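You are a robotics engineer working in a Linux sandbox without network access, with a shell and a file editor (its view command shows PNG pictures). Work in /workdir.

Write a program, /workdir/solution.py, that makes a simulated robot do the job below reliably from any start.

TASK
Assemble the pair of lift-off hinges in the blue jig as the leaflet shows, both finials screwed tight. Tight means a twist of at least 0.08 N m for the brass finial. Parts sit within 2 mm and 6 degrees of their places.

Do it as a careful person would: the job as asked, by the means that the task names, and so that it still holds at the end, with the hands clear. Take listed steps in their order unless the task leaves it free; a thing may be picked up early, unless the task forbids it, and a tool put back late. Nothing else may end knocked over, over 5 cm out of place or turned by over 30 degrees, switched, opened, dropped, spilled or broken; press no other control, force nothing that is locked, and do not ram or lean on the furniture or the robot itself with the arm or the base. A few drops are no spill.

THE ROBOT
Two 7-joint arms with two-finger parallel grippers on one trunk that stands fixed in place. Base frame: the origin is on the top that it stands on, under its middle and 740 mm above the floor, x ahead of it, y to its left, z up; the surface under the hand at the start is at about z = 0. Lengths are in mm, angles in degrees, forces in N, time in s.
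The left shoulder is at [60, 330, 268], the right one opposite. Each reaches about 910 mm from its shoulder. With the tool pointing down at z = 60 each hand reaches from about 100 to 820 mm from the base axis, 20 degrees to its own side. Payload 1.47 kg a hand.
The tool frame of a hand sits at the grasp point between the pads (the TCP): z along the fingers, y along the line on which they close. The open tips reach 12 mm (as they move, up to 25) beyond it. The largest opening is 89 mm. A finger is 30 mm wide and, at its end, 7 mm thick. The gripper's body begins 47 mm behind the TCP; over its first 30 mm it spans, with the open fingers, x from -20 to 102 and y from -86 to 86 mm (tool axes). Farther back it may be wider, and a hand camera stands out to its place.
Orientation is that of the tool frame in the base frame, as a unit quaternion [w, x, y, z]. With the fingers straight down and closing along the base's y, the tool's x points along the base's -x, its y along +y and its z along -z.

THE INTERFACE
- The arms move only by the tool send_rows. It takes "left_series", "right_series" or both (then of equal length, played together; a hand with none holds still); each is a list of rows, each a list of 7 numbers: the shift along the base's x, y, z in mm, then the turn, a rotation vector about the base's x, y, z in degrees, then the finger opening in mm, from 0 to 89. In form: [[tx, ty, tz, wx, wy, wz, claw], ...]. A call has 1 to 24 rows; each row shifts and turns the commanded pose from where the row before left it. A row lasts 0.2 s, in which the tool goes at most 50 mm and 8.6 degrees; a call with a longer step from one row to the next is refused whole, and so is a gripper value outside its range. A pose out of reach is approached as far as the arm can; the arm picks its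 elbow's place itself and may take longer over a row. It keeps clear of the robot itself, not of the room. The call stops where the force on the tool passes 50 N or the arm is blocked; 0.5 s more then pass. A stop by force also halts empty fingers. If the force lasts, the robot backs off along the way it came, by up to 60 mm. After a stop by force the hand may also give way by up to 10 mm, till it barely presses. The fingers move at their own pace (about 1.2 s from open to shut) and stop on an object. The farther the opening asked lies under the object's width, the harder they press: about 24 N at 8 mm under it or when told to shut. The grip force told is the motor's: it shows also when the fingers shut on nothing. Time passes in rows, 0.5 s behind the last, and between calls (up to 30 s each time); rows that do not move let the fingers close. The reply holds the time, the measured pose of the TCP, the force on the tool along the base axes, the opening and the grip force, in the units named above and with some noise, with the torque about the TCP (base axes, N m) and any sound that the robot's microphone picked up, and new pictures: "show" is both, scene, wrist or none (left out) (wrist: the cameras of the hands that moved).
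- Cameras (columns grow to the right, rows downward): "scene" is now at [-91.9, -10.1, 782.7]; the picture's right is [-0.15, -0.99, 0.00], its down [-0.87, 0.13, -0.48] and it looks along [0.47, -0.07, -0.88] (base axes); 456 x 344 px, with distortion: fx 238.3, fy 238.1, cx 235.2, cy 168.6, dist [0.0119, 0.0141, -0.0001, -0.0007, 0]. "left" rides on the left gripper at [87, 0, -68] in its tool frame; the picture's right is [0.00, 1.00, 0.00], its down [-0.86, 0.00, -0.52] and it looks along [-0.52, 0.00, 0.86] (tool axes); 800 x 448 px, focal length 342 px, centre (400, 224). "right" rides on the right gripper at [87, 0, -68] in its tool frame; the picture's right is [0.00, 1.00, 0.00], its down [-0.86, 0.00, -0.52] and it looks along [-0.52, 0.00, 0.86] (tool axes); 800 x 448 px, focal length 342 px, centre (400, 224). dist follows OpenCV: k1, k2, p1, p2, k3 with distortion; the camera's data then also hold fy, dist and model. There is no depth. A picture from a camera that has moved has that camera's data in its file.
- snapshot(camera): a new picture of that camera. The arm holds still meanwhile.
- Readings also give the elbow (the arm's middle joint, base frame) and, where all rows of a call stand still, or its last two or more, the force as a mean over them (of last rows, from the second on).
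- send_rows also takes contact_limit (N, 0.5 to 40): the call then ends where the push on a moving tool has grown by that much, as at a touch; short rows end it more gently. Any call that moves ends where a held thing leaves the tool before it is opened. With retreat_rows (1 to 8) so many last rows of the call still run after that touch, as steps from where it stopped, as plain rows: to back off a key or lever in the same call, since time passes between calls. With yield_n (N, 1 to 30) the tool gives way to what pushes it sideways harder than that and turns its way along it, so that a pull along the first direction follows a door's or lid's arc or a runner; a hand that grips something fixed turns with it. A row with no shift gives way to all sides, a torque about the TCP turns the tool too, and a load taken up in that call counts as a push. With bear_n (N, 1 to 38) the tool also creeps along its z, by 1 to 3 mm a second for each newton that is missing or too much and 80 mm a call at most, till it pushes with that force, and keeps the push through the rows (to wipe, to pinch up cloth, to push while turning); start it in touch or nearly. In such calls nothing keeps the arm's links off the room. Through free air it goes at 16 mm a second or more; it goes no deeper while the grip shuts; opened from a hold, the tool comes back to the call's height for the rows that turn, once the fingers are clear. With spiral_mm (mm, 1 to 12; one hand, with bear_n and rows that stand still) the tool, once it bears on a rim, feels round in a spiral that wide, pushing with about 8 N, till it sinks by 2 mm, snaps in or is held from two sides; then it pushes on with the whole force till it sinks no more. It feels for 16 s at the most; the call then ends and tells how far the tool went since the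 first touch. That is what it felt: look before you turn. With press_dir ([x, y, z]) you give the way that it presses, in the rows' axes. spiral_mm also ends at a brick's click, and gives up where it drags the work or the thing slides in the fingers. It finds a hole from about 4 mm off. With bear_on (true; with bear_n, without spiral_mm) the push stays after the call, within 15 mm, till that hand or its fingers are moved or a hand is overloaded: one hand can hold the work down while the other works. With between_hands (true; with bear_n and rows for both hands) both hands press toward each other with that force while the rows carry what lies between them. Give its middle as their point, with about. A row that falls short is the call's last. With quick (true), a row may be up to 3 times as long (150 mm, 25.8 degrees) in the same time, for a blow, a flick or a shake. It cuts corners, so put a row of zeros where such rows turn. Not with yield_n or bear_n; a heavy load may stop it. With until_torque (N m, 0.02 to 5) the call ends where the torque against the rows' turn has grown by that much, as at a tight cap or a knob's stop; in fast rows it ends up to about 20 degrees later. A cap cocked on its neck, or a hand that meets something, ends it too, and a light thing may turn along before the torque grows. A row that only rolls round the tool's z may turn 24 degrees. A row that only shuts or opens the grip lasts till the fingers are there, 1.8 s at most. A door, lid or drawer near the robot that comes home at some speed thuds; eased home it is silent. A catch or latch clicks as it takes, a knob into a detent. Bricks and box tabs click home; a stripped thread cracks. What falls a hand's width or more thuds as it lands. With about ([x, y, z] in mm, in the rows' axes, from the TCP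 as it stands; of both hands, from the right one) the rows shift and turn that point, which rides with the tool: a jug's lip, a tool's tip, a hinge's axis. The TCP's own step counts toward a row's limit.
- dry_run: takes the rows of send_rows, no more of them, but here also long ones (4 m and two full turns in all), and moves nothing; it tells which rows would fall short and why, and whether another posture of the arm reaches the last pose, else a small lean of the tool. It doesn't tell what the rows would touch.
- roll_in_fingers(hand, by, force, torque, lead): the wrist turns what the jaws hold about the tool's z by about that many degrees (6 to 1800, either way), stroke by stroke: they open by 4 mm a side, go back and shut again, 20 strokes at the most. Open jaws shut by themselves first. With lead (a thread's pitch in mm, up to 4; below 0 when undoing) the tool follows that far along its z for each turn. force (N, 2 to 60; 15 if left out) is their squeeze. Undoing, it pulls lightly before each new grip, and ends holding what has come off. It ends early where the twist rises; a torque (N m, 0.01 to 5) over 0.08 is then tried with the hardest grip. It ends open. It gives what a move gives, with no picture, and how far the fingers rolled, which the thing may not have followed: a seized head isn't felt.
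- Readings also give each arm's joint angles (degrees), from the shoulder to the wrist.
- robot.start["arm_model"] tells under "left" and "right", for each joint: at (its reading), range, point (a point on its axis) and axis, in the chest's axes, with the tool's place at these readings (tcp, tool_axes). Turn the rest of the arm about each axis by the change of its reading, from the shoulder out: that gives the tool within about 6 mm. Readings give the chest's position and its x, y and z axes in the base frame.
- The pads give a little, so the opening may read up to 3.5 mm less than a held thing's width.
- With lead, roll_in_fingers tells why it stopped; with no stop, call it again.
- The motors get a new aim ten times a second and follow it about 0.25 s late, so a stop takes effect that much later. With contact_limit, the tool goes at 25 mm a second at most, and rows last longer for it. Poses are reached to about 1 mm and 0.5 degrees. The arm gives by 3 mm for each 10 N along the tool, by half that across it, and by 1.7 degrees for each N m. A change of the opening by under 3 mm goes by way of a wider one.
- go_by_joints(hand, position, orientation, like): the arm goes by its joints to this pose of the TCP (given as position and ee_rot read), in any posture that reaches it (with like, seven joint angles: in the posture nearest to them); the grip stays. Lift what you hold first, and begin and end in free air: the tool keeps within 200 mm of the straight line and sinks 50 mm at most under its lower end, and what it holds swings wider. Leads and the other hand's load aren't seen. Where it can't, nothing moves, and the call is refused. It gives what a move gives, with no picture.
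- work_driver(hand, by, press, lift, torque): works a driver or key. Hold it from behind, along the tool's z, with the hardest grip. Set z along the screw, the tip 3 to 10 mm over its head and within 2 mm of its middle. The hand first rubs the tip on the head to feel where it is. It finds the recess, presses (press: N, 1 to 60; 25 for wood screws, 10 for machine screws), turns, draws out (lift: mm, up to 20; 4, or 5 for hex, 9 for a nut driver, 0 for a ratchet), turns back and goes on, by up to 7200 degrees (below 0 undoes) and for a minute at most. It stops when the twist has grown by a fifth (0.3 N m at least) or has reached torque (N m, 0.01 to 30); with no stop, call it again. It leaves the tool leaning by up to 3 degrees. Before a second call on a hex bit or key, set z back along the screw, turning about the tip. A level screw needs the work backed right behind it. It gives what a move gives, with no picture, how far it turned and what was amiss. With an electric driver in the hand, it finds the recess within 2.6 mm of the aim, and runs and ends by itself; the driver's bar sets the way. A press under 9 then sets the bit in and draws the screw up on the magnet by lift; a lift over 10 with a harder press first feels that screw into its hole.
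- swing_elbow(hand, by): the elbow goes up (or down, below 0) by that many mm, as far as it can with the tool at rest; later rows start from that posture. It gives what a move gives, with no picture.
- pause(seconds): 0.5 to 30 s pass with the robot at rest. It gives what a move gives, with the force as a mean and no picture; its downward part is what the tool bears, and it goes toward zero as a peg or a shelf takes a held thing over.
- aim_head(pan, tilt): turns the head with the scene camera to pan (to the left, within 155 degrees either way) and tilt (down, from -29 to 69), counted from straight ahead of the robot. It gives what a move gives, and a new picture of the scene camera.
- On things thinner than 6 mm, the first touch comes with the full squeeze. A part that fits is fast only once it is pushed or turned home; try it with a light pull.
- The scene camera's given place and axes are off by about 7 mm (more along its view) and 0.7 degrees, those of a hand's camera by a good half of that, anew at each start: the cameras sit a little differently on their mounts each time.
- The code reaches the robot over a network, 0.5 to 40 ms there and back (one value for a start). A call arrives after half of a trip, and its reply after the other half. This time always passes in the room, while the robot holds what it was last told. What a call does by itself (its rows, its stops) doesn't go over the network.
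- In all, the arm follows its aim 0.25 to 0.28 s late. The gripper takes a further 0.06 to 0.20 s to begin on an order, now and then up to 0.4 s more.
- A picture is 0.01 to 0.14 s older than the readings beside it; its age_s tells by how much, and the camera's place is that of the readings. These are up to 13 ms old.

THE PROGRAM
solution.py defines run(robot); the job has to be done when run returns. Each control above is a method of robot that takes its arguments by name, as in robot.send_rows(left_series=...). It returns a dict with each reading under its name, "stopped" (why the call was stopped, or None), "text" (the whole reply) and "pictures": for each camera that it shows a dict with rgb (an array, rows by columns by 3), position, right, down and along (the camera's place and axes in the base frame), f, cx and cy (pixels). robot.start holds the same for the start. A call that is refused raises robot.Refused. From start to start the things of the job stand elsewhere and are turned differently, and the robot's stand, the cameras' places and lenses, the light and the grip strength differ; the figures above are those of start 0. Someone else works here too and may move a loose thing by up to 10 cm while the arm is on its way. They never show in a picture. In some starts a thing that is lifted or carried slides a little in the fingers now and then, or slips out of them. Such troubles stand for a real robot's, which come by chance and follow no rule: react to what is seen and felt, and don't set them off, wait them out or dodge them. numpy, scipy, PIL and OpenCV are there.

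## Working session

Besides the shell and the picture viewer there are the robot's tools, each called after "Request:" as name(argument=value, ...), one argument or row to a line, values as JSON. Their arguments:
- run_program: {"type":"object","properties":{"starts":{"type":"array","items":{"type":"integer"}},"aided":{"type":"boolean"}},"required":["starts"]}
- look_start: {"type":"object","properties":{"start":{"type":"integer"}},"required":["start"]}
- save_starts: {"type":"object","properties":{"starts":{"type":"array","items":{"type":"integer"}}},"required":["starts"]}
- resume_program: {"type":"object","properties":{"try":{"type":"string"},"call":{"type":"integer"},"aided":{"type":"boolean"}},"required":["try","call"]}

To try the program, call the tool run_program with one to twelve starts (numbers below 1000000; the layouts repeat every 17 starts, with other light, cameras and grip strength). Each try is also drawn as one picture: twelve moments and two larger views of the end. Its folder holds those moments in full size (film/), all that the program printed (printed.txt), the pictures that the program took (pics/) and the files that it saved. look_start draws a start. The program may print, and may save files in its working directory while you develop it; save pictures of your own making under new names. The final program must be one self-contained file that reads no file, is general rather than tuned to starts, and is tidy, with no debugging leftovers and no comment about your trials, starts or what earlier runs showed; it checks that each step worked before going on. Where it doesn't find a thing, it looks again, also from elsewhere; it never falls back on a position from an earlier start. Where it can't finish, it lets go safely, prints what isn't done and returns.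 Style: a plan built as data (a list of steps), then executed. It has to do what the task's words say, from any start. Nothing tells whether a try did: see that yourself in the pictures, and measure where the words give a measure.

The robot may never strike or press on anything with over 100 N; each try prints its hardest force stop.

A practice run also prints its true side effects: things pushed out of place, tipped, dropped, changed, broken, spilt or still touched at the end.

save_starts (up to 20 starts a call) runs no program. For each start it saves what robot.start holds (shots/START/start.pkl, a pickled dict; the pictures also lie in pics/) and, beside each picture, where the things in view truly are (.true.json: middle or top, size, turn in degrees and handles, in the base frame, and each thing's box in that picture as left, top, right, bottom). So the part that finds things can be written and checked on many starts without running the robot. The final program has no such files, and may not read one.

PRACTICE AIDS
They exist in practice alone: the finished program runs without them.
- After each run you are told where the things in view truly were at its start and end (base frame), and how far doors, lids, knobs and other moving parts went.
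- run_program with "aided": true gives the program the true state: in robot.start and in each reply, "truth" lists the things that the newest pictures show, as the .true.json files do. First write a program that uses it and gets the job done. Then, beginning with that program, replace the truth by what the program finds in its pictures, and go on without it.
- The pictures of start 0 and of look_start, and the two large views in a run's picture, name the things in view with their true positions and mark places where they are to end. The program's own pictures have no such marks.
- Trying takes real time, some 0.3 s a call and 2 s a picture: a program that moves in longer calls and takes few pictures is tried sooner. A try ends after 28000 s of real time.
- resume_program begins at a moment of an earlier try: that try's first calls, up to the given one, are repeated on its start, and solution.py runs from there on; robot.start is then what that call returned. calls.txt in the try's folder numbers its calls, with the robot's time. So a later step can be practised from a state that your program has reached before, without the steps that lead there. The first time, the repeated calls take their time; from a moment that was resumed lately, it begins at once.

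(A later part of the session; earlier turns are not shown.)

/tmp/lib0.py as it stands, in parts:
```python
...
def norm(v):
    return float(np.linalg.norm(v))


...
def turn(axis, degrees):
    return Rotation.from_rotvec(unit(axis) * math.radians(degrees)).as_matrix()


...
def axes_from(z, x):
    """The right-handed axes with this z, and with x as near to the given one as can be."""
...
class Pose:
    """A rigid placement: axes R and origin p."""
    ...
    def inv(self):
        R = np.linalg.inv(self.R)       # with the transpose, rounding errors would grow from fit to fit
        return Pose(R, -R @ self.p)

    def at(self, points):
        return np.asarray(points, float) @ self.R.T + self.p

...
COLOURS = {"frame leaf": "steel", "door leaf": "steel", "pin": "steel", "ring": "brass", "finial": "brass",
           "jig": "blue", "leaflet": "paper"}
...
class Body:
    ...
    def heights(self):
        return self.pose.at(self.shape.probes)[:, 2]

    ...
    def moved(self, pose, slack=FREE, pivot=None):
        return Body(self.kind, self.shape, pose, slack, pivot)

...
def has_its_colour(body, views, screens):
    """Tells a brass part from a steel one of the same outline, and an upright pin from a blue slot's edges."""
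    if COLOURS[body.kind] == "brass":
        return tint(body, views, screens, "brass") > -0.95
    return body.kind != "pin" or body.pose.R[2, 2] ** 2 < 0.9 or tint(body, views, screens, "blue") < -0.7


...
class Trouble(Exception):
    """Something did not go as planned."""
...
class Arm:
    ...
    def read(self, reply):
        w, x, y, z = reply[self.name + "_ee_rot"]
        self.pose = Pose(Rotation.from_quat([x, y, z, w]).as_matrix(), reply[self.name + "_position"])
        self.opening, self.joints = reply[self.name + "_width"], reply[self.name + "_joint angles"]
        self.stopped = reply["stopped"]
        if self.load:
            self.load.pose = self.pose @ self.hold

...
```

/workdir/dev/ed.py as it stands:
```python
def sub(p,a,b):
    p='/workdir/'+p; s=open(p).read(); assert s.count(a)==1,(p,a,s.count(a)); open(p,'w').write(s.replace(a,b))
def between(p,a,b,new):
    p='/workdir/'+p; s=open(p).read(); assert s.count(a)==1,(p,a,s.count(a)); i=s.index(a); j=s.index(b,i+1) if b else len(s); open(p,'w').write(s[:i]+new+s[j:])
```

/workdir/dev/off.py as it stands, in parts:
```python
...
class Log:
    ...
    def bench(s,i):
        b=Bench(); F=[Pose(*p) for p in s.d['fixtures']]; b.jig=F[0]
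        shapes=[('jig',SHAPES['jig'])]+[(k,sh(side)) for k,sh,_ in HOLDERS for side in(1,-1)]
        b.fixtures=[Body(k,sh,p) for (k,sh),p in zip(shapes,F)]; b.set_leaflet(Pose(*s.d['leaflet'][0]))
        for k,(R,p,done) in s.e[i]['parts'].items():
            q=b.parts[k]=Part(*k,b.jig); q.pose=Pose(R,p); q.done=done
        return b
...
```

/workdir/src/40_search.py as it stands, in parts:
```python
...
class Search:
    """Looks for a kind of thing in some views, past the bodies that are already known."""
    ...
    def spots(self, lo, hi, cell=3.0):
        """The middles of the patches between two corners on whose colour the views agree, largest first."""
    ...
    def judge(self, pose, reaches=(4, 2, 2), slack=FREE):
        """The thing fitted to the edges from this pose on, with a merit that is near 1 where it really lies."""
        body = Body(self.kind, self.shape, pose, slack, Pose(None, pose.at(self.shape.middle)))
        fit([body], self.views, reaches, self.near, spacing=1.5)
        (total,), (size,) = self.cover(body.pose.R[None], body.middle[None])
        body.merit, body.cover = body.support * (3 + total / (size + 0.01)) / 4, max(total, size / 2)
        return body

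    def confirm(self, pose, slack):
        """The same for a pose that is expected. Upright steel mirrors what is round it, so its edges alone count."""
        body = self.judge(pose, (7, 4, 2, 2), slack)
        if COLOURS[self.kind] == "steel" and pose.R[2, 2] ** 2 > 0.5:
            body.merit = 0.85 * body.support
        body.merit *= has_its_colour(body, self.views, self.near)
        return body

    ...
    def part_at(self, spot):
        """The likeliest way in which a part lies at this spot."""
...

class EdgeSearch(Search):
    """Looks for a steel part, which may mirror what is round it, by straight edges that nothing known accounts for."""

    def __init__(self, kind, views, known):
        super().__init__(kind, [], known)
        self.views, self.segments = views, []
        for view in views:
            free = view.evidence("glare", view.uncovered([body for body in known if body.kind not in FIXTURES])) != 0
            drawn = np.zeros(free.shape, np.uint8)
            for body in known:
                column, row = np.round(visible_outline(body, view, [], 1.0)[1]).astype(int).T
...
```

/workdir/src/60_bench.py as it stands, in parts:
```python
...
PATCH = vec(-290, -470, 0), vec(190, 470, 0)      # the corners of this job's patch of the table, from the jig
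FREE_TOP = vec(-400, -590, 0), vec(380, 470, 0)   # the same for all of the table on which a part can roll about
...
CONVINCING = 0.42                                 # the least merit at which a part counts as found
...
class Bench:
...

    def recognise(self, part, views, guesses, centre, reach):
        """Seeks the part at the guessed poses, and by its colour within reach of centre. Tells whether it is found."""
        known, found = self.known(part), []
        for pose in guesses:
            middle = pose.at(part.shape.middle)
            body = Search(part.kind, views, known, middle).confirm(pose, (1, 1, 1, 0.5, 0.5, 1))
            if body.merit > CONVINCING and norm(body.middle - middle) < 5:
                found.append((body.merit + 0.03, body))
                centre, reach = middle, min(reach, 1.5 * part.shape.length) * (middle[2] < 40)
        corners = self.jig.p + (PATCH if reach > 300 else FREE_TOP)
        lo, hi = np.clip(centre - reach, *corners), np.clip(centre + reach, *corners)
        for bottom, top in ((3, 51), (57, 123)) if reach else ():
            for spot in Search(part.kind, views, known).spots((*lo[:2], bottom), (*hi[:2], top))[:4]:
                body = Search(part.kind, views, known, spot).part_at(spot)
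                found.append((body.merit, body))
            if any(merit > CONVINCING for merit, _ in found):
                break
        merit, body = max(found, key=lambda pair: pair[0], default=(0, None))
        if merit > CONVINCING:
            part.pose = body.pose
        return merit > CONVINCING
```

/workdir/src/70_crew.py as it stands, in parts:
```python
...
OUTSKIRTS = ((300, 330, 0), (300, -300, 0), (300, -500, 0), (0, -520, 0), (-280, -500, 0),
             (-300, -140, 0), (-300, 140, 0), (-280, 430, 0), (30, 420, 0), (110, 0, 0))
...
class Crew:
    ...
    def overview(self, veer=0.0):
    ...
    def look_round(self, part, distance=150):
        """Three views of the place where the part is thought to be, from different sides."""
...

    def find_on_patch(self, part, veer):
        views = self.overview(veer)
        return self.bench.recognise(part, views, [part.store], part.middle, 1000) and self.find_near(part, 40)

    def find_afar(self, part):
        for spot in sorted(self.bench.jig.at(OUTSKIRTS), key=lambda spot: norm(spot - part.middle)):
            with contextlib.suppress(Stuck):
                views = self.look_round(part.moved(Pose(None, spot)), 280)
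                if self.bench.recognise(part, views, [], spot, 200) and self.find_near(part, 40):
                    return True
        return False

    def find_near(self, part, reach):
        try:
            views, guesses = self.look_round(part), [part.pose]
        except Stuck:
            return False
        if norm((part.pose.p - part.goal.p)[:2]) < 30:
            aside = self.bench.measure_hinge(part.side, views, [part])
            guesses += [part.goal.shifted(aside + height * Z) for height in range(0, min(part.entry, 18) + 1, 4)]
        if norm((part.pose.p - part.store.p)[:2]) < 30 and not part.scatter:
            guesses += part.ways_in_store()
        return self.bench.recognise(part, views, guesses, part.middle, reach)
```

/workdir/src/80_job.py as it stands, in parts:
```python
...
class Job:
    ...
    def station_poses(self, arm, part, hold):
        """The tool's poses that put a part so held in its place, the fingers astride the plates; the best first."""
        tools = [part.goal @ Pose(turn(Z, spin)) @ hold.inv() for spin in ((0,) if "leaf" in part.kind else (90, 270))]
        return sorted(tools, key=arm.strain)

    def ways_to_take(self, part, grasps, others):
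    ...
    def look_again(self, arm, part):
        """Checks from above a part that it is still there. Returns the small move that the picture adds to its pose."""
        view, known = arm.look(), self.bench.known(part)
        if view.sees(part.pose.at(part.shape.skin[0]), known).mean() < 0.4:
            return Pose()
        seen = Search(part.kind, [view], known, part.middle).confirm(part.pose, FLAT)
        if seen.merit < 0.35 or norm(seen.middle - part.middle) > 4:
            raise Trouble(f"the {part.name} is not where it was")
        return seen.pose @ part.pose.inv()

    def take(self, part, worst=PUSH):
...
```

```bash
cd /workdir; cat src/50_arm.py src/55_grasps.py; cat dev/es.py dev/off.py dev/trace.py dev/x4.py
```

```text
# ---------------------------------------------------------------- one arm

DOWN = np.diag([-1.0, 1, -1])
SHOULDER = vec(60, 330, 268)
EASY_JOINTS = [0, -35, 0, 130, 0, 85, -90]
# What a grasp is good for: assembly, a change of hands, standing a part up, moving it, or only pushing it along.
FIT, PASS, STAND, SHIFT, PUSH = range(5)


class Trouble(Exception):
    """Something did not go as planned."""


class Stuck(Trouble):
    """An arm does not get to where it should."""


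def attitude(yaw, lean=0.0):
    """Tool axes with the fingers down, turned by yaw, and leaning so that they point to the camera's side."""
    return turn(Z, yaw) @ turn(Y, lean) @ DOWN


def swing_and_twist(R):
    """Tool axes as a rotation vector that tips the fingers from the vertical, and a yaw."""
    swing = to_rotvec(rotation_between(-Z, R[:, 2]))
    level = from_rotvec(-swing) @ R @ DOWN
    return swing, math.degrees(math.atan2(level[1, 0], level[0, 0]))


class Arm:
    def __init__(self, robot, name):
        self.robot, self.name, self.side = robot, name, 1 if name == "left" else -1
        self.calibration, self.camera_gaps = Calibration(), []
        self.load, self.hold, self.use = None, None, None    # what it holds, its pose in the tool's axes, and what for
        self.hold_width, self.hold_view = None, None         # the opening and the picture when the hold was known
        self.read(robot.start)
        self.aim, self.claw = self.pose, min(self.opening, 89.0)

    def read(self, reply):
        w, x, y, z = reply[self.name + "_ee_rot"]
        self.pose = Pose(Rotation.from_quat([x, y, z, w]).as_matrix(), reply[self.name + "_position"])
        self.opening, self.joints = reply[self.name + "_width"], reply[self.name + "_joint angles"]
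        self.stopped = reply["stopped"]
        if self.load:
            self.load.pose = self.pose @ self.hold

    def wrist(self, pose):
        """Where the wrist stands from the shoulder: ahead, to the outer side, and above."""
        return pose.at((0, 0, -247)) * (1, self.side, 1) - SHOULDER

    def bearing(self, pose):
        ahead, outward, _ = self.wrist(pose)
        return math.degrees(math.atan2(-outward, ahead))

    def strain(self, pose):
        """A guess at how awkward a pose is for the arm; above 1 it may be out of reach."""
        (swing, yaw), wrist = swing_and_twist(pose.R), self.wrist(pose)
        roll = (yaw * self.side + 0.6 * self.bearing(pose) + 10) % 360 - 180
        span = norm(wrist - 76 * unit(wrist * (1, 1, 0)))
        strain = ((roll / 160) ** 4 + (norm(swing) / 90) ** 2 + max(210 - norm(wrist[:2]), 0) / 45
                  + max(-wrist[0], 0) / 80 + max(150 - span, 0) / 40 + max(span - 500, 0) / 70)
        return strain + 3 * max(strain - 1.5, 0)

    def bodies(self, pose):
        """The hand and its load with the TCP at this pose."""
        hand = Body("hand", hand_shape(round(self.opening if self.load else self.claw)), pose)
        return [hand, self.load.moved(pose @ self.hold)] if self.load else [hand]

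    @property
    def hand(self):
        return self.bodies(self.pose)[0]

    @property
    def fingers(self):
        return Body("hand", hand_shape(round(self.opening), False), self.pose)

    def sweep(self, path, step=40.0, spin=8.4, other_way=False):
        """The poses, one for each row, along a path. Wide turns go the way that the last joint has room for."""
        poses, roll = [self.aim], self.joints[6]
        for goal in path:
            start = poses[-1]
            (swing, yaw), (end_swing, end_yaw) = swing_and_twist(start.R), swing_and_twist(goal.R)
            roll += 0.6 * (self.bearing(goal) - self.bearing(start))
            twist = (end_yaw - yaw + 180) % 360 - 180
            if abs(twist) > 25:
                ways = sorted((twist, twist - math.copysign(360, twist)), key=lambda way: abs(roll + self.side * way))
                twist = ways[other_way]
            roll += self.side * twist
            count = math.ceil(max(1, norm(goal.p - start.p) / step, (norm(end_swing - swing) + abs(twist)) / spin))
            for share in np.arange(1, count + 1) / count:
                R = from_rotvec(swing + (end_swing - swing) * share) @ attitude(yaw + twist * share)
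                poses.append(Pose(R, start.p + (goal.p - start.p) * share))
        return poses[1:]

    def rows(self, poses):
        return [[*map(float, b.p - a.p), *map(float, to_rotvec(b.R @ a.R.T)), float(self.claw)]
                for a, b in zip([self.aim, *poses], poses)]

    def can_follow(self, poses):
        corners = poses[::-math.ceil(len(poses) / 24)][::-1]
        try:
            return "every row is in reach" in self.robot.dry_run(**{self.name + "_series": self.rows(corners)})["text"]
        except self.robot.Refused:
            return False

    def follow(self, poses, **options):
        """Sends the rows. Tells whether all of them ran."""
        for first in range(0, len(poses), 24):
            start, batch = self.pose, poses[first:first + 24]
            self.read(self.robot.send_rows(**{self.name + "_series": self.rows(batch)}, **options))
            miss = self.pose.step_to(batch[-1])
            if not self.stopped and (norm(miss[:3]) > 10 or norm(miss[3:]) > 5):
                self.stopped = f"the {self.name} arm fell short of its aim"
            self.aim = self.pose if self.stopped else batch[-1]
            if self.load:
                self.watch_load(start, near_things=bool(options))
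            if self.stopped:
                return False
        return True

    def watch_load(self, start, near_things):
        """Raises Trouble if the fingers have shut further. Near other things, it may be those that they hold now."""
        part, narrower = self.load, self.opening < self.hold_width - 2.5
        if self.opening < 1.2 or "left the tool" in (self.stopped or "") or narrower and near_things:
            behind = unit(start.p - self.pose.p) * min(60, norm(start.p - self.pose.p))
            self.load, part.pose = None, part.pose.shifted(vec(*behind[:2], 10 - part.middle[2]))
            self.grip(min(self.hold_width + 20, 89))
            raise Trouble(f"the {part.name} has slipped out of the {self.name} hand")
        if narrower:
            self.use, self.hold_width = SHIFT, self.opening
            raise Trouble(f"the {part.name} has turned in the {self.name} hand")

    def go(self, poses):
        if not self.follow(poses):
            raise Stuck(self.stopped)

    def move(self, goal, step=40.0):
        self.go(self.sweep([goal], step))

    def feel(self, goal, force, step=3.0):
        """Goes slowly toward goal. Tells whether a touch ended the way."""
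        return not self.follow(self.sweep([goal], step, 2.0), contact_limit=force)

    def creep(self, goal, trust=0.0):
        """A slow move through free air, after which the aim is corrected by this share of the arm's error."""
        if self.feel(goal, 7, 5):
            raise Trouble(f"the {self.name} hand met something on its way")
        self.aim = self.aim.toward(self.pose, trust)

    def unwind(self, goal):
        """Goes to a pose in free air by the joints, if it can, into the posture that leaves them most room."""
        x, y, z, w = map(float, Rotation.from_matrix(goal.R).as_quat())
        with contextlib.suppress(self.robot.Refused):
            self.read(self.robot.go_by_joints(hand=self.name, position=goal.p.tolist(), orientation=[w, x, y, z],
                                              like=EASY_JOINTS))
            self.aim = self.pose

    def grip(self, opening):
        self.claw = opening
        self.follow([self.aim])

    def look(self):
        view = View(self.robot.snapshot(camera=self.name)["pictures"][self.name], self.calibration, self.opening)
        self.camera_gaps.append(self.pose.p - (view.given @ MOUNT.inv()).p)
        self.calibration.shift = np.mean(self.camera_gaps, axis=0)
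        return view


# ---------------------------------------------------------------- ways to take hold of a part

HOVER = 45.0

# From its upper end: where the fingers are on a part's x axis, how far down its z axis the tips come, the width there,
# and how much of that depth may be given up to a lean of the hand.
FROM_ABOVE = {"frame leaf": (29, 72, 3, 0), "door leaf": (26, 72, 3, 0), "pin": (0, 55, 7.8, 4),
              "ring": (0, 1.1, 15.8, 1.8), "finial": (0, 9, 16.6, 3)}
# From its side: places along its z axis with the x of both sides there, and how far past them the tips may come.
ACROSS = {"door leaf": ([(25, 8.2, 40), (33, 8.2, 40), (17, 8.2, 40)], (5, 3, 1.4)),
          "frame leaf": ([(25, -8, 50), (35, -8, 50)], (5, 3, 1.4)),
          "pin": ([(18, -3.9, 3.9), (8, -3.9, 3.9)], (3.4,)),
          "ring": ([(3, -7.9, 7.9), (8, -7.9, 7.9)], (7, 4)),
          "finial": ([(z, -8.3, 8.3) for z in (12, 9, 15, 18, 20, 22)], (7.3, 5, 3))}
# Anyhow: two corners between which the middle of a pinch may lie, the axis along which the fingers shut, and the width.
PINCHES = {"door leaf": [((24, 0, 10), (24, 0, 36), X, 31.8), ((16, 0, 60), (16, 0, 90), X, 48),
                         ((24, 0, 10), (36, 0, 90), Y, 3), ((0, -6, 76.5), (0, 6, 76.5), Z, KNUCKLE)],
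           "frame leaf": [((29, 0, 64), (29, 0, 90), X, 41.8), ((21, 0, 10), (21, 0, 40), X, 58),
                          ((24, 0, 10), (46, 0, 90), Y, 3), ((0, -6, 23.5), (0, 6, 23.5), Z, KNUCKLE)],
           "pin": [((0, 0, 4), (0, 0, 72), X, 7.8), ((0, 0, 38), (0, 0, 38), Z, PIN_LENGTH)],
           "ring": [((0, 0, 2), (0, 0, 4), X, 15.8), ((0, 0, 3), (6, 0, 3), Z, RING_HEIGHT)],
           "finial": [((0, 0, 8), (0, 0, 19), X, 16.6)]}
FINGERS = solid([((-15, -7, -15), (15, 7, tip_reach(0)))])       # the shut fingers' ends


class Grasp:
    """The tool's pose at a part, for fingers that shut to width there; or for shut ones that go on by stroke."""

    def __init__(self, use, tool, part_pose, width, cost, play=None, stroke=None):
        self.use, self.width, self.cost, self.stroke = use, width, cost, stroke
        self.tool, self.part_pose, self.hold = tool, part_pose, tool.inv() @ part_pose
        self.opening = min(width + (play if play is not None else 12 if width > 25 else 17 if width > 5 else 21), 89)
        self.up = Z if use == PUSH else steepest(tool.R[:, 1])

    def above(self, height):
        return self.tool.shifted(height * self.up)

    def room(self, part, others):
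        """How far the hand stays from other things on its way; 0 if there is no way."""
        down = [Body("hand", hand_shape(round(self.opening)), self.above(height)) for height in (1.8, 8, 18, 30, HOVER)]
        along = [down[0].moved(self.above(1).shifted(share * self.stroke))
                 for share in np.linspace(0, 1, 7) if self.use == PUSH]
        room = 8.0
        for hand in down + along:
            room = hand.room(others, room)
            if room < 1.5 or hand.heights.min() < 0.3 or hand in down and hand.room([part], 2) < 2:
                return 0
        return room * (Body("hand", hand_shape(round(self.width)), self.above(3.5)).room(others, 1) > -0.5)


def steepest(normal):
    """The way up within the plane that has this normal."""
    return unit(Z - normal * normal[2] + 1e-6 * X)


def levelled(direction):
    """A direction, tipped toward the level by as much as the fingers put up with."""
    level = unit(direction * (1, 1, 0) + 1e-6 * X)
    return unit(direction + (level - direction) * min(1, 12 / max(angle_between(level, direction), 1)))


def flipped(part_pose, kind):
    middle = SHAPES[kind].middle
    return part_pose @ Pose(turn(X, 180), middle - turn(X, 180) @ middle)


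def tool_from_above(kind, spin=0, lean=0):
    """The tool's pose in the axes of a part held for assembly; with spin 0 the camera is on a leaf's knuckle side."""
    x, tips, width, spare = FROM_ABOVE[kind]
    R = attitude(spin, lean)
    rising = R[:, 0] * np.sign(lean)
    corner = vec(x, 0, tips) - rising * (1, 1, 0) * min(15, spare / max(rising[2], 1e-6))
    return Pose(R, corner + 15 * rising - tip_reach(width) * R[:, 2])


def grasps_from_above(kind, pose):
    width = FROM_ABOVE[kind][2]
    if pose.R[2, 2] < 0.5:
        return
    if "leaf" in kind:
        yield from (Grasp(FIT, pose @ tool_from_above(kind, spin), pose, width, spin / 180) for spin in (0, 180))
        return
    for spin, lean in itertools.product(range(0, 360, 15), (0, 12, -12, 22, -22)):
        spun = Pose(axes_from(pose.R[:, 2], X) @ turn(Z, spin), pose.p)
        use = STAND if kind == "finial" and lean else FIT
        yield Grasp(use, spun @ tool_from_above(kind, 0, lean), spun, width, abs(lean) / 40)


def grasps_across(kind, pose):
    """Grasps from the side after which a part can be stood up, or be taken by the other hand."""
    axis = pose.R[:, 2]
    if abs(axis[2]) > 0.93:
        return
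    if "leaf" not in kind:
        pose = Pose(axes_from(axis, np.cross(Z, axis)), pose.p)
    closing = levelled(pose.R[:, 0])
    down = unit(np.cross(closing, axis))
    down = down * -np.sign(down[2])
    places, depths = ACROSS[kind]
    leans = (30, 45, 60) if kind in ("finial", "ring") else (0, 15, -15)
    for (rank, (z, *sides)), depth, lean, sense in itertools.product(enumerate(places), depths, leans, (1, -1)):
        contacts, width = pose.at([(x, 0, z) for x in sides]), sides[1] - sides[0]
        sine, cosine = math.sin(math.radians(lean)), math.cos(math.radians(lean))
        forward = down * cosine - axis * sine
        corner = contacts.mean(axis=0) + down * (depth + abs(np.diff(contacts @ down)[0]) / 2)
        tips = corner - 15 * np.sign(lean) * (axis * cosine + down * sine)
        tool = Pose(axes_from(forward, sense * np.cross(closing, forward)), tips - forward * tip_reach(width))
        hand, cost = Body("hand", hand_shape(round(width)), tool), 0.05 * (depths[0] - depth)
        if forward[2] > -0.45:
            continue
        if kind in ("finial", "ring"):
            line = tool.local(pose.at(np.outer(np.linspace(*((6, 18.5) if kind == "finial" else (0, 6)), 26), Z)))
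            gripped = np.mean((np.abs(line[:, 0]) < 15) & (line[:, 2] < tip_reach(width)))
            if gripped >= 0.33 and (kind == "ring" or pose.local(tool.at(hand.shape.probes))[:, 2].min() > 0.5):
                yield Grasp(STAND, tool, pose, width, cost + 2 * (1 - gripped))
        elif hand.room([Body("hand", hand_shape(25), pose @ tool_from_above(kind, 90 * (kind == "pin")))]) >= 15:
            cost += 0.1 * rank + 0.3 * (tool.R[:, 0] @ axis > 0) + abs(lean) / 30 * (1 + abs(z - 55) / 20)
            yield Grasp(PASS, tool, pose, width, cost)


def useful_grasps(part):
    poses = [part.pose, flipped(part.pose, part.kind)] if part.kind in ("pin", "ring") else [part.pose]
    families = (grasps_from_above, grasps_across)
    return [grasp for pose in poses for family in families for grasp in family(part.kind, pose)]


@functools.lru_cache(maxsize=None)
def hand_points(opening):
    """Points on the edges of the hand, closest together on the fingers."""
< truncated lines 300-373 >
...    hand = tool.at(hand_points(round(grasp.opening)))
        return grasp, min(self.room(hand), 2 * part.gap(hand).min() - 2.5, 50 * (-0.45 - forward[2]))

    def push(self, which, target, bearing, behind, lower, yaw, lean, roll):
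        """A stroke of the shut fingers made of these numbers, with its least margin."""
        (cost, shift), point = self.slides[int(which)], self.points[int(target)]
        way, R = unit(shift), attitude(yaw, lean) @ turn(X, roll)
        tool = Pose(R, point - behind * turn(Z, bearing) @ way)
        tool.p[2] = point[2] - lower - (FINGERS.probes @ R[2]).min()
        before, after = (FINGERS.distance(tool.local(self.points - ahead * way)) for ahead in (0, 8))
        lever = np.cross(way, self.points[after < after.min() + 1].mean(axis=0) - self.part.middle)[2]
        hand = tool.at(hand_points(0)) - Z
        rooms = [self.room(hand + share * shift) for share in (0, 0.25, 0.5, 0.75, 1.1)]
        cost += abs(lever) / 10 + 5 / max(-after.min(), 1)
        margin = min(*rooms, 3 * before.min() - 6, -1 - 2 * after.min())
        return Grasp(PUSH, tool, self.part.pose, 0, cost, 0, shift + 4 * way), margin

    def breed(self, make, lows, highs):
        """Grasps made of random numbers between lows and highs; the best are varied further, each by itself."""
        def rank(values):
            grasp, margin = make(*values)
            tightness = 6 / min(margin, 6) if margin > 2 else 11 - 4 * margin
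            return grasp.cost + tightness + self.strain(grasp.tool)

        spread, highs = np.subtract(highs, lows), np.subtract(highs, 1e-6)
        draws = sorted(RANDOM.uniform(lows, highs, (4000, len(lows))), key=rank)[:20]
        for scale in np.geomspace(0.2, 0.02, 20):
            steps = RANDOM.normal(0, scale, (len(draws), 15, len(lows))) * spread
            steps *= RANDOM.random(steps.shape) < 0.4
            draws = [min([draw, *np.clip(draw + tries, lows, highs)], key=rank) for draw, tries in zip(draws, steps)]
        return [grasp for grasp, margin in itertools.starmap(make, draws) if margin > 1]

    def grasps(self):
        found = self.breed(self.pinch, (0, 0, 0, 0, -12, -60, -12.5, 1.4, 5.5, -1),
                           (len(PINCHES[self.part.kind]), 360, 1, 1, 12, 60, 12.5, 15, 17, 1))
        if self.slides:
            found += self.breed(self.push, (0, 0, -90, 8, 0, -180, -55, -35),
                                (len(self.slides), len(self.points), 90, 25, 8, 180, 55, 35))
        return found
import sys; sys.path.insert(0,'/workdir/dev')
from off import *
CASES=[('035_start77',('frame leaf',1),(335,160,55),[(23,26),(27,39)]),
 ('033_start76',('frame leaf',1),(204,-19,50),[(39,42),(42,54)]),
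 ('032_start73',('pin',1),(241,124,46),[(27,30)]),
 ('035_start72',('frame leaf',1),(420,116,5),[(19,22),(23,35)]),
 ('035_start78',('pin',1),(163.7,12.3,38),[(57,60),(60,72)]),
 ('035_start78',('pin',1),(216,96,5),[(47,50)]),
 ('032_start69',('pin',1),(280,-4,48),[(30,33),(33,45)])]
if __name__=='__main__':
  for run,key,mid,sets in CASES[int(sys.argv[1]):int(sys.argv[2])]:
    L=Log(run)
    for i,j in sets:
        V=L.views(*range(i,j)); b=L.bench(j-1); p=b.parts[key]; K=b.known(p); t=time.time()
        S=EdgeSearch(p.kind,V,K); t1=time.time()-t; lo,hi=b.jig.p+PATCH; lo[2],hi[2]=-4,135
        E=S.edges(lo,hi); near=[k for k,e in enumerate(E) if norm(e.mean(0)-mid)<60]
        Ps=S.poses(lo,hi); print(run,key,mid,(i,j),'segs',[len(s) for s in S.segments],'near',near[:6],f'{t1:.1f} {time.time()-t:.1f}s')
        seen=[]
        for k,pose in enumerate(Ps):
            m=pose.at(p.shape.middle)
            if len(seen)<4 and all(norm(m-q.at(p.shape.middle))>6 or norm(q.step_to(pose)[3:])>20 and 'leaf' in p.kind for q in seen):
                seen.append(pose); body=Search(p.kind,V,K,m).judge(pose,(7,4,2,2)); print('    ',k,B(body)[:-11],'score',S.cover(pose.R[None],m[None])[0].round())
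import os,sys,pickle,time,glob
os.system(f'cd /workdir; cat src/[1-9]*.py > /tmp/lib{os.getpid()}.tmp; mv /tmp/lib{os.getpid()}.tmp /tmp/lib0.py'); sys.path.insert(0,'/tmp'); sys.dont_write_bytecode=True
from lib0 import *
np.set_printoptions(suppress=True, precision=2, linewidth=200)
class Log:
    def __init__(s,run):
        s.d=pickle.load(open(f'/workdir/runs/{run}/log.pkl','rb')); s.cals={}; s.cache={}; s.e=s.d['views']
    def view(s,i):
        if i not in s.cache:
            e=s.e[i]; c=s.cals.setdefault(e['cam'],Calibration()); c.shift=e['shift']; c.mount=e['mount']
            s.cache[i]=View(dict(e['pic'],rgb=cv2.imdecode(e['png'],1)),c,e['opening']); s.cache[i].index=i
        return s.cache[i]
    def views(s,*I): return [s.view(i) for i in I]
    def bench(s,i):
        b=Bench(); F=[Pose(*p) for p in s.d['fixtures']]; b.jig=F[0]
        shapes=[('jig',SHAPES['jig'])]+[(k,sh(side)) for k,sh,_ in HOLDERS for side in(1,-1)]
        b.fixtures=[Body(k,sh,p) for (k,sh),p in zip(shapes,F)]; b.set_leaflet(Pose(*s.d['leaflet'][0]))
        for k,(R,p,done) in s.e[i]['parts'].items():
            q=b.parts[k]=Part(*k,b.jig); q.pose=Pose(R,p); q.done=done
        return b
    def arms(s,i):
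        return [(Pose(R,p),w,l and (l[0],l[1],Pose(l[2],l[3]),l[4])) for R,p,w,l in s.e[i]['arms']]
def B(b): return f"{b.kind} mid {b.middle.round(1)} tilt {angle_between(b.pose.R[:,2],Z):.1f} az {math.degrees(math.atan2(b.pose.R[1,2],b.pose.R[0,2])):.0f} sup {b.support:.2f} merit {b.merit:.2f}"
def P(p): return f"{np.round(p.p,1)} r{np.round(to_rotvec(p.R),1)}"
def draw(v,bodies,scale=1,im=None,col=(0,255,0),others=()):
    if im is None: im=cv2.resize(np.ascontiguousarray((255*(v.rgb[...,::-1]/255.)**0.7).astype(np.uint8)),None,fx=scale,fy=scale,interpolation=cv2.INTER_CUBIC)
    for b in bodies:
        p,_=b.shape.outline(b.pose.local(v.camera.p),1.5); p=b.pose.at(p); p=p[v.sees(p,[*bodies,*others])]
        for q in (v.project(p)+.5)*scale: im[int(q[1]),int(q[0])]=col
    return im
def crop(v,bodies,size=160,scale=2,at=None,others=()):
    im=draw(v,bodies,scale,others=others); c=v.project(bodies[0].middle if at is None else at)*scale
    return cv2.getRectSubPix(im,(size*scale,size*scale),(float(int(c[0])),float(int(c[1]))))
def mosaic(ims,out='/tmp/m.png',cols=4):
    h=max(i.shape[0] for i in ims); w=max(i.shape[1] for i in ims); rows=-(-len(ims)//cols)
    o=np.zeros((rows*(h+2),cols*(w+2),3),np.uint8)
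    for k,i in enumerate(ims): o[k//cols*(h+2):k//cols*(h+2)+i.shape[0],k%cols*(w+2):k%cols*(w+2)+i.shape[1]]=i
    cv2.imwrite(out,o)
def plan_view(bodies,centre,half=110,scale=3,extra=()):
    im=np.full((2*half*scale,2*half*scale,3),255,np.uint8)
    def px(p): return ((np.c_[centre[1]-p[:,1],centre[0]-p[:,0]]+half)*scale).astype(int)
    for b,col in [(b,None) for b in bodies]+list(extra):
        sh=b.shape
        if col is None:
            for lo,hi in sh.boxes:
                c=b.pose.at([(x,y,z) for x in(lo[0],hi[0]) for y in(lo[1],hi[1]) for z in(lo[2],hi[2])]); g=int(max(230-c[:,2].max()*4,60))
                h=cv2.convexHull(px(c)); cv2.fillConvexPoly(im,h,(g,g,g)); cv2.polylines(im,[h],True,(0,0,0))
        if col is not None or sh.rods:
            p=b.pose.at(sh.probes); p=p[p[:,2]<(45 if b.kind=='hand' else 400)]
            for q in px(p): cv2.circle(im,tuple(map(int,q)),1,col or (0,0,0),-1)
    return im


# ---- development tracing (not part of the final program)
import pickle, time, builtins, traceback
np.set_printoptions(suppress=True, precision=2, linewidth=200)
LOG=[]; EVENTS=[]; _T=open('trace.txt','w'); _t0=time.time(); STATE=dict(calls=0,truth=[],job=None)
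def say(*a):
    builtins.print(*a,file=_T,flush=True)
def print(*a):
    say('!!',*a); builtins.print(f"[c{STATE['calls']}]",*a)
def P(p): return f"{np.round(p.p,1)} r{np.round(to_rotvec(p.R),1)}"
class Spy:
    def __init__(s,robot): s._r=robot
    def __getattr__(s,n):
        v=getattr(s._r,n)
        if n in('start','Refused'): return v
        def call(**k):
            STATE['calls']+=1
            r=v(**k)
            if n=='dry_run' and 'every row is in reach' not in r['text']: say('      dry:',r['text'].replace(' hand would fall short','').replace(' (1 is at the shoulder)','').split('(',1)[-1][:110].replace('\n',' '))
            if n=='roll_in_fingers': say('   roll',STATE['calls'],{a:b for a,b in r.items() if not a.startswith(('left_','right_','chest','head','text','pictures','truth'))},r[k['hand']+'_position'])
            if r.get('truth'): STATE['truth']=r['truth']
            return r
        return call
_follow=Arm.follow
def follow(s,poses,**k):
    try: return _follow(s,poses,**k)
    finally:
        r=s.last; e=s.pose.p-poses[-1].p; sw,tw=swing_and_twist(s.pose.R)
        say(f"   c{STATE['calls']} {s.name[0]} t{r['time']} n{len(poses)} p{np.round(s.pose.p,1)} y{tw*s.side%360:.0f} l{norm(sw):.0f} e{np.round(e,1)} F{r[s.name+'_wrist_force']} w{s.opening} j{[round(j) for j in s.joints]}",*k.values(),'TOUCH' if 'changed by as much' in (s.stopped or '') else (s.stopped or '')[:190],{a:b for a,b in r.items() if not a.startswith(('left','right','chest','head','time','text','pictures','truth','stop'))} or '')
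Arm.follow=follow
_watch=Arm.watch_load
def watch(s,*a,**k):
    w,st,hw=s.opening,s.stopped,s.hold_width
    try: _watch(s,*a,**k)
    except Trouble: say(f'   lost: opening {w} of {hw} {(st or "")[:90]}'); raise
Arm.watch_load=watch
_read=Arm.read
def read(s,r): s.last=r; _read(s,r)
Arm.read=read
_View=View.__init__
def vinit(s,picture,calibration,opening=None):
    _View(s,picture,calibration,opening); s.index=len(LOG); job=STATE['job']
    LOG.append(dict(pic={k:v for k,v in picture.items() if k!='rgb'},png=cv2.imencode('.png',np.asarray(picture['rgb']))[1],cal=calibration,opening=opening,call=STATE['calls'],truth=STATE['truth'],
        parts={k:(p.pose.R,p.pose.p,p.done) for k,p in job.bench.parts.items()},
        arms=[(a.pose.R,a.pose.p,a.opening,a.load and (a.load.kind,a.load.side,a.hold.R,a.hold.p,a.use)) for a in job.crew.arms]))
    say(f'   c{STATE["calls"]} view {s.index}')
View.__init__=vinit
def true_of(b):
    T=[t for t in STATE['truth'] if b.kind in t['name']]
    if not T: return ''
    t=min(T,key=lambda t:norm(b.middle-t['centre'])); return f"| true {t['centre']} yaw {t['yaw']} tilt {t['tilt']}"
def B(b): return f"{b.kind} mid {b.middle.round(1)} tilt {angle_between(b.pose.R[:,2],Z):.1f} az {math.degrees(math.atan2(b.pose.R[1,2],b.pose.R[0,2])):.0f} sup {b.support:.2f} merit {b.merit:.2f}"
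def wrap(cls,name,before=None,after=None):
    f=getattr(cls,name)
    def g(s,*a,**k):
        t=time.process_time()
        if before: say(before(s,*a))
        r=f(s,*a,**k)
        if after: say(after(s,r,*a),f'({time.process_time()-t:.1f}s)')
        return r
    setattr(cls,name,g)
_depth=[0]
_judge,_part_at=Search.judge,Search.part_at
def judge(s,pose,*a,**k):
    b=_judge(s,pose,*a,**k)
    if not _depth[0] and s.views: say('      judge',[v.index for v in s.views],B(b),'moved',(b.middle-pose.at(b.shape.middle)).round(1))
    return b
def part_at(s,spot):
    _depth[0]+=1
    try: b=_part_at(s,spot)
    finally: _depth[0]-=1
    say('      spot',spot.round(0),[v.index for v in s.views],B(b)); return b
Search.judge,Search.part_at=judge,part_at
wrap(Job,'attempt',lambda s,n,step,*p:f"=== {step} {[name_of(*x) for x in p]} #{n} c{STATE['calls']} real {time.time()-_t0:.0f}")
wrap(Bench,'recognise',None,lambda s,r,p,*a:f"  recognise {r} {B(p)[:-20]} {true_of(p)}")
wrap(Bench,'measure_fixtures',None,lambda s,r,v:f"  jig {P(s.jig)} {[round(float(b.support),2) for b in s.fixtures]} {v[0].calibration.mount} {v[-1].calibration.mount}")
wrap(Bench,'measure_leaflet',None,lambda s,r,*a:f"  leaflet {P(s.leaflet[0].pose)}")
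def hold_text(s,r,arm,V):
    return f"  hold after  {P(arm.hold)} {[v.index for v in V]} sup {STATE.pop('sup',0):.2f} mid {arm.load.middle.round(1)} tilt {angle_between(arm.load.pose.R[:,2],Z):.1f} {true_of(arm.load)}"
_fit_hold=Job.fit_hold
def fit_hold(s,*a,**k):
    b=_fit_hold(s,*a,**k); STATE['sup']=max(STATE.get('sup',0),b.support); return b
Job.fit_hold=fit_hold
_drift=drift
def drift(b,v,e):
    d=_drift(b,v,e); say(f'  drift {b.kind} {v.index} {e.index} {d:.2f}'); return d
wrap(Arm,'unwind',lambda s,g:f'  unwind {s.name} from {s.pose.p.round()} {s.joints}',lambda s,r,g:f'  unwound c{STATE["calls"]} t{s.last["time"]} {s.joints} {s.stopped}')
wrap(Job,'check_hold',lambda s,arm,*a:f"  hold before {P(arm.hold)}",hold_text)
wrap(Crew,'side_view',lambda s,a:'- side view',lambda s,r,a:f'  side view {r.index} from {(r.camera.p-a.load.middle).round()}')
wrap(Job,'clasp',lambda s,arm,p,g:f"  clasp {arm.name} use {g.use} cost {g.cost:.2f} hold {P(g.hold)}")
wrap(Job,'approach',None,lambda s,r,p,w:f"  approach {r[0].name} use {r[1].use} cost {r[1].cost:.1f} open {r[1].opening:.0f} stroke {r[1].stroke} room {r[1].room(p,s.bench.obstacles(p)):.1f}")
for n in('take','hand_over','set_down','carry_to_station'): wrap(Job,n,lambda s,*a,n=n:f"- {n}")
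wrap(Bench,'measure_hinge',None,lambda s,r,side,*a:f'  hinge aside {r.round(1)} {[round(float(p.support),2) for p in s.stack(side)]}')
wrap(Crew,'find',lambda s,p:f"- find {p.name}")
wrap(Job,'lower',None,lambda s,r,arm,t,a:f"  short {r:.1f} off {(arm.pose.p-t.p).round(1)}")
wrap(Job,'nudge',lambda s,f:'- nudge')
wrap(Job,'inspect',None,lambda s,r,side:'\n'.join(f"  final {p.name} off {np.round(p.off_goal(),1)} d{(p.middle-p.goal.at(p.shape.middle)).round(1)} sup {p.support:.2f} {true_of(p)}" for p in s.bench.parts.values() if p.side==side and p.kind!='pin'))
_init=Job.__init__
def jinit(s,robot): _init(s,robot); STATE['job']=s
Job.__init__=jinit
def savelog():
    b=STATE['job'].bench
    for e in LOG: c=e.pop('cal'); e.update(mount=c.mount,shift=c.shift,cam=id(c))
    pickle.dump(dict(views=LOG,fixtures=[(f.pose.R,f.pose.p) for f in b.fixtures],leaflet=[(f.pose.R,f.pose.p) for f in b.leaflet]),open('log.pkl','wb'))
_run=run
def run(robot):
    try: _run(Spy(robot))
    except Exception: say(traceback.format_exc()); raise
    finally:
        builtins.print('calls',STATE['calls'],'pictures',len(LOG),'real',round(time.time()-_t0),'cpu',round(time.process_time())); savelog()

# ---- experiment: loads are dropped at random places on their way to the jig
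import os
_rng=np.random.default_rng(int.from_bytes(os.urandom(4),'little'))
_todo={(kind,int(_rng.choice((1,-1)))) for kind in PLACES}; _carry=Job.carry_to_station; _go=Arm.go; _armed=[False]
def carry(s,arm):
    _armed[0]=(arm.load.kind,arm.load.side) in _todo; _todo.discard((arm.load.kind,arm.load.side))
    try: return _carry(s,arm)
    finally: _armed[0]=False
def go(s,poses):
    if _armed[0] and s.load:
        _armed[0]=False; k=int(_rng.integers(2,len(poses)+1)); say('@@@ dropping',s.load.name,'at row',k,'of',len(poses))
        s.follow(poses[:max(k-3,1)]); s.claw=min(s.opening+16,89); s.follow(poses[max(k-3,1):k]); say('@@@ dropped',B(s.load)); s.grip(0)
    _go(s,poses)
Job.carry_to_station=carry; Arm.go=go
```

```bash
cd /workdir; python3 --version; cp -r src /tmp/src_035; python3 - <<'E'
import sys; sys.path.insert(0,'/workdir/dev')
from ed import *
s=open('src/40_search.py').read(); i=s.index('\n\nclass EdgeSearch'); open('dev/edge.py','w').write(s[i:]); open('src/40_search.py','w').write(s[:i])
sub('src/40_search.py','''        """The same for a pose that is expected. Upright steel mirrors what is round it, so its edges alone count."""
        body = self.judge(pose, (7, 4, 2, 2), slack)
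        if COLOURS[self.kind] == "steel" and pose.R[2, 2] ** 2 > 0.5:
            body.merit = 0.85 * body.support
        body.merit *= has_its_colour(body, self.views, self.near)
''','''        """The same for a pose that is expected. Steel may mirror what is round it, so its edges alone will do."""
        body = self.judge(pose, (7, 4, 2, 2), slack)
        if COLOURS[self.kind] == "steel":
            body.merit = max(0.85 * body.support, body.merit * (pose.R[2, 2] ** 2 < 0.5))
        body.merit *= body.heights.min() > -4 and has_its_colour(body, self.views, self.near)
''')
sub('src/80_job.py','''        tools = [part.goal @ Pose(turn(Z, spin)) @ hold.inv() for spin in ((0,) if "leaf" in part.kind else (90, 270))]
        return sorted(tools, key=arm.strain)
''','''        holds = [hold] if "leaf" in part.kind else [Pose(axes_from(hold.R[:, 2], x), hold.p) for x in (Y, -Y)]
        return sorted((part.goal @ hold.inv() for hold in holds), key=arm.strain)
''')
sub('src/80_job.py','''        if seen.merit < 0.35 or norm(seen.middle - part.middle) > 4:
            raise Trouble(f"the {part.name} is not where it was")
        return seen.pose @ part.pose.inv()
''','''        if seen.merit > 0.35 and norm(seen.middle - part.middle) < 4:
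            return seen.pose @ part.pose.inv()
        if sum(part.fumbles.values()) % 3:      # the third time, the views from round about outweigh this one
            raise Trouble(f"the {part.name} is not where it was")
        return Pose()
''')
between('src/60_bench.py','    def recognise(self',None,'''    def sightings(self, part, views, guesses, centre, reach):
        """The part as fitted at the guessed poses, and where its colour shows within reach of centre; the best first."""
        known, found = self.known(part), []
        for pose in guesses:
            middle = pose.at(part.shape.middle)
            body = Search(part.kind, views, known, middle).confirm(pose, (1, 1, 1, 0.5, 0.5, 1))
            if body.merit > CONVINCING and norm(body.middle - middle) < 5:
                body.merit += 0.03
                found.append(body)
                centre, reach = middle, min(reach, 1.5 * part.shape.length) * (middle[2] < 40)
        corners = self.jig.p + (PATCH if reach > 300 else FREE_TOP)
        lo, hi = np.clip(centre - reach, *corners), np.clip(centre + reach, *corners)
        for bottom, top in ((3, 51), (57, 123)) if reach else ():
            for spot in Search(part.kind, views, known).spots((*lo[:2], bottom), (*hi[:2], top))[:4]:
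                found.append(Search(part.kind, views, known, spot).part_at(spot))
            if any(body.merit > CONVINCING for body in found):
                break
        return sorted(found, key=lambda body: -body.merit)

    def recognise(self, part, *search):
        """Takes the part to be at the best of its sightings. Tells whether that is convincing."""
        found = [body for body in self.sightings(part, *search) if body.merit > CONVINCING]
        for body in found[:1]:
            part.pose = body.pose
        return bool(found)
''')
between('src/70_crew.py','    def find_on_patch(self','    def find_near(self','''    def find_on_patch(self, part, veer):
        return self.follow_up(part, self.bench.sightings(part, self.overview(veer), [part.store], part.middle, 1000))

    def find_afar(self, part):
        for spot in sorted(self.bench.jig.at(OUTSKIRTS), key=lambda spot: norm(spot - part.middle)):
            with contextlib.suppress(Stuck):
                views = self.look_round(part.moved(Pose(None, spot)), 280)
                if self.follow_up(part, self.bench.sightings(part, views, [], spot, 200)):
                    return True
        return False

    def follow_up(self, part, sightings):
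        """Looks closely at the likeliest sightings, till one of them is the part."""
        for body in sightings[:3]:
            part.pose = body.pose
            if body.merit > 0.7 * CONVINCING and self.find_near(part, 40):
                return True
        return False

''')
E
python3 dev/lint.py; tail -30 src/70_crew.py; cat dev/ed.py; cat dev/ev.sh
```

```text
Python 3.13.15
unused ['run']
undefined set()
    def find_on_patch(self, part, veer):
        return self.follow_up(part, self.bench.sightings(part, self.overview(veer), [part.store], part.middle, 1000))

    def find_afar(self, part):
        for spot in sorted(self.bench.jig.at(OUTSKIRTS), key=lambda spot: norm(spot - part.middle)):
            with contextlib.suppress(Stuck):
                views = self.look_round(part.moved(Pose(None, spot)), 280)
                if self.follow_up(part, self.bench.sightings(part, views, [], spot, 200)):
                    return True
        return False

    def follow_up(self, part, sightings):
        """Looks closely at the likeliest sightings, till one of them is the part."""
        for body in sightings[:3]:
            part.pose = body.pose
            if body.merit > 0.7 * CONVINCING and self.find_near(part, 40):
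                return True
        return False

    def find_near(self, part, reach):
        try:
            views, guesses = self.look_round(part), [part.pose]
        except Stuck:
            return False
        if norm((part.pose.p - part.goal.p)[:2]) < 30:
            aside = self.bench.measure_hinge(part.side, views, [part])
            guesses += [part.goal.shifted(aside + height * Z) for height in range(0, min(part.entry, 18) + 1, 4)]
        if norm((part.pose.p - part.store.p)[:2]) < 30 and not part.scatter:
            guesses += part.ways_in_store()
        return self.bench.recognise(part, views, guesses, part.middle, reach)
def sub(p,a,b):
    p='/workdir/'+p; s=open(p).read(); assert s.count(a)==1,(p,a,s.count(a)); open(p,'w').write(s.replace(a,b))
def between(p,a,b,new):
    p='/workdir/'+p; s=open(p).read(); assert s.count(a)==1,(p,a,s.count(a)); i=s.index(a); j=s.index(b,i+1) if b else len(s); open(p,'w').write(s[:i]+new+s[j:])
# ev.sh run from-pattern lines: the events
sed -n "/${2:-===}/,\$p" /workdir/runs/$1/trace.txt | grep -v "^   c[0-9]* \|dry:\|hold before\|^- take\|^- find" | grep -v "${X:-NEVERMATCH}" | sed 's/([0-9.]*s)//; s/  */ /g; s/\.0\([], ]\)/\1/g' | cut -c1-${W:-130} | head -${3:-40}
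```

```bash
cd /workdir; python3 - <<'E'
import sys; sys.path.insert(0,'/workdir/dev')
from ed import *
sub('src/40_search.py','''Steel may mirror what is round it, so its edges alone will do."""''','''Leaves and upright pins mirror what is round them: edges will do."""''')
sub('src/40_search.py','''        if COLOURS[self.kind] == "steel":
            body.merit = max(0.85 * body.support, body.merit * (pose.R[2, 2] ** 2 < 0.5))
''','''        if "leaf" in self.kind or self.kind == "pin" and pose.R[2, 2] ** 2 > 0.5:
            body.merit = max(body.merit, 0.85 * body.support)
''')
E
python3 dev/lint.py; X='judge\|spot\|drift' sh dev/ev.sh 035_start78 'c6[0-9][0-9] real' 70
```

```text
unused ['run']
undefined set()
=== seat ['right pin'] #0 c604 real 778
 approach right use 0 cost 0 open 25 stroke None room 8 
 clasp right use 0 cost 0.00 hold [-0. 0. 79.8] r[ -0. -180. -0.]
 hold after [-0.4 0. 81.2] r[ 0. 179.7 0. ] [137] sup 0.00 mid [ 195. -165.2 45.8] tilt 0.1 
- carry_to_station
 hinge aside [0.1 0.8 0. ] [0.78] 
 hold after [-0.4 0. 81.2] r[ 0. 179.7 0. ] [138] sup 0.00 mid [279.2 -36.2 125.1] tilt 0.1 
 hinge aside [ 0.1 -0.1 0. ] [0.76] 
 short -0.4 off [ 0.4 -0.4 -0.4] 
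 hinge aside [ 0.2 -0.2 0. ] [0.83] 
=== seat ['left ring'] #0 c629 real 799
 approach left use 0 cost 0.6 open 33 stroke None room 2.7 
 clasp left use 0 cost 0.55 hold [11.3 0. 27.7] r[ 0. -158. -0.]
 hold after [13.5 0. 27.3] r[ 0. -157.8 0. ] [142] sup 0.88 mid [189. 257.9 26.2] tilt 0.1 
- carry_to_station
@@@ dropping left ring at row 2 of 18
@@@ dropped ring mid [192.9 256.7 130.6] tilt 0.1 az -125 sup 0.00 merit 0.00
 lost: opening 0.1 of 15.6 
!! seat: the left ring has slipped out of the left hand
=== seat ['left ring'] #1 c647 real 811
 recognise True ring mid [193.8 233. 26.9] tilt 0 az 133 
 approach right use 0 cost 0 open 33 stroke None room 3.3 
 clasp right use 0 cost 0.00 hold [ 0. -0. 26.1] r[ 0. -180. -0.]
 hold after [-1. -0. 26.7] r[ -0. 180. 0.] [147] sup 0.79 mid [193.6 233.3 26.9] tilt 0.3 
- carry_to_station
 hinge aside [ 0.2 -0.3 -0. ] [0.79, 0.8] 
 hold after [-1.1 -0.1 26.7] r[ -0. 180. 0.] [148] sup 0.84 mid [279.2 97. 130.4] tilt 0.3 
 hinge aside [ 0.2 -0.1 -0. ] [0.8, 0.81] 
 short 0.4 off [ 0.4 -1. 0.4] 
 hinge aside [ 1. -0.1 -0. ] [0.81, 0.51] 
=== seat ['right ring'] #0 c682 real 845
 approach right use 0 cost 0.3 open 33 stroke None room 3.2 
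 clasp right use 0 cost 0.30 hold [ 6.9 0. 27.8] r[ -0. -168. -0.]
 hold after [ 6.1 0. 28.6] r[ 0. -168. 0.] [152] sup 0.79 mid [ 203.1 -194.8 26.9] tilt 0 
- carry_to_station
 hinge aside [ 0.7 -0.1 -0. ] [0.79, 0.74] 
 hold after [ 5.9 0. 28.6] r[ 0. -168. 0.] [153] sup 0.80 mid [281. -36.1 132.7] tilt 0.2 
 hinge aside [ 0.8 0.1 -0. ] [0.78, 0.75] 
 short 40.7 off [ 1. 2.5 40.7] 
!! seat: the right ring does not enter
=== seat ['right ring'] #1 c701 real 863
- carry_to_station
 hinge aside [ 0.8 -0. 0. ] [0.8, 0.8] 
- side view
 side view 156 from [ 47. 265. 115.] 
 hold after [ 7.4 0. 26.9] r[ -0. -166.4 0.1] [157, 156] sup 0.67 mid [280.6 -36.7 134.2] tilt 1.7 
 hinge aside [ 0.7 -0.1 0. ] [0.68, 0.62] 
 short 1.7 off [-0.5 0.3 1.7] 
 hinge aside [-0.3 -0.2 0. ] [0.82, 0.75] 
=== seat ['left door leaf'] #0 c722 real 887
 approach right use 1 cost 0.1 open 44 stroke None room 8 
 clasp right use 1 cost 0.10 hold [ 25. -23.8 15.5] r[-62.8 -73.2 62.8]
- hand_over
 hold after [ 26.7 -24. 16. ] r[-62.2 -73.8 62.6] [161, 162] sup 0.70 mid [351. -3.4 222.6] tilt 45.2 
 hold after [ 26. -24.6 15.9] r[-62.4 -73.5 62.6] [163, 164, 162] sup 0.76 mid [350.7 -2.8 222.9] tilt 45.5 
 clasp left use 0 cost 0.00 hold [26. 0. 96.5] r[ 0. 180. -0.]
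 hold after [25.3 -0.3 95.6] r[ -0.3 179.2 0.4] [165, 166] sup 0.69 mid [349.2 -1.4 223.3] tilt 45.1 
- carry_to_station
 hinge aside [ 0.5 -0.1 -0. ] [0.72, 0.64, 0.69] 
 hold after [25.4 -0.3 95.6] r[ -0.4 179.2 0.3] [167] sup 0.73 mid [277.8 78.8 122.3] tilt 0.4 
 hinge aside [ 0.4 -0.1 -0. ] [0.71, 0.64, 0.67] 
 short 0.3 off [ 1.1 -0.3 0.3] 
 hinge aside [0.2 0.2 0. ] [0.69, 0, 0] 
=== seat ['right door leaf'] #0 c770 real 931
 approach right use 1 cost 0.2 open 44 stroke None room 8 
 clasp right use 1 cost 0.20 hold [33. 23.8 14.6] r[ 61.9 -73.7 -61.8]
- hand_over
 hold after [34.2 23.6 17.4] r[ 62.6 -74.7 -61.7] [171, 172] sup 0.62 mid [300.8 -0.7 223.3] tilt 28.7 
 hold after [29. 23.3 16.1] r[ 62.2 -73.9 -63.1] [173, 174, 172] sup 0.58 mid [299.5 0.7 228.2] tilt 29.7 
 clasp left use 0 cost 0.00 hold [26. 0. 96.5] r[ 0. 180. 0.]
```

```bash
cd /workdir; sh dev/tc.sh 035_start72 278 287; cat dev/tc.sh
```

```text
c278 view 68
c281 l n29 p[422.2 128.7 101.4] y240 l15 e[-0.5 8.5 1.4] w88.6 
c282 view 69
judge [68, 67, 69] frame leaf mid [420.5 116.5 5.8] tilt 89.9 az 114 sup 0.71 merit 0.69 moved [-0. 0.1 -0.2]
spot [420. 109. 16.] [68, 67, 69] frame leaf mid [420.5 116.5 5.8] tilt 89.9 az 114 sup 0.71 merit 0.69
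spot [308. 64. 21.] [67, 69] frame leaf mid [333.4 58.5 21.4] tilt 87.7 az -82 sup 0.26 merit 0.13
recognise True frame leaf mid [420.5 116.5 5.8] tilt 89.9 az 114 
- take
c284 l n1 p[422.4 128.7 101.5] y240 l15 e[-0.3 8.5 1.5] w0.0 
c285 l n17 p[462.6 128.8 76. ] y192 l43 e[2.5 9.8 0.5] w0.0 the left arm fell short of its aim 
!! seat: the left arm fell short of its aim
=== seat ['left frame leaf'] #8 c285 real 760
c286 l n4 p[459.8 128. 156. ] y192 l43 e[-2.8 -0.8 -1.3] w0.0 
c287 l n1 p[459.8 128.1 156.1] y192 l43 e[-2.8 -0.7 -1.2] w88.8 
# tc.sh run from to: all the trace between two calls
awk -v a=$2 -v b=$3 '{ if (match($0,/^   c[0-9]+ /)) c=substr($0,5,RLENGTH-5)+0; if (c>=a && c<=b) print }' /workdir/runs/$1/trace.txt | grep -v "hold before" | sed "${F:-s/ F\[[^]]*\]//}; ${J:-s/ j\[[^]]*\]//}; s/([0-9.]*s)//; s/\.0\([],]\)/\1/g; s/  */ /g; s/ t[0-9.]* n/ n/" | uniq -c | sed 's/^ *1 //; s/^ *//' | cut -c1-${W:-170}
```

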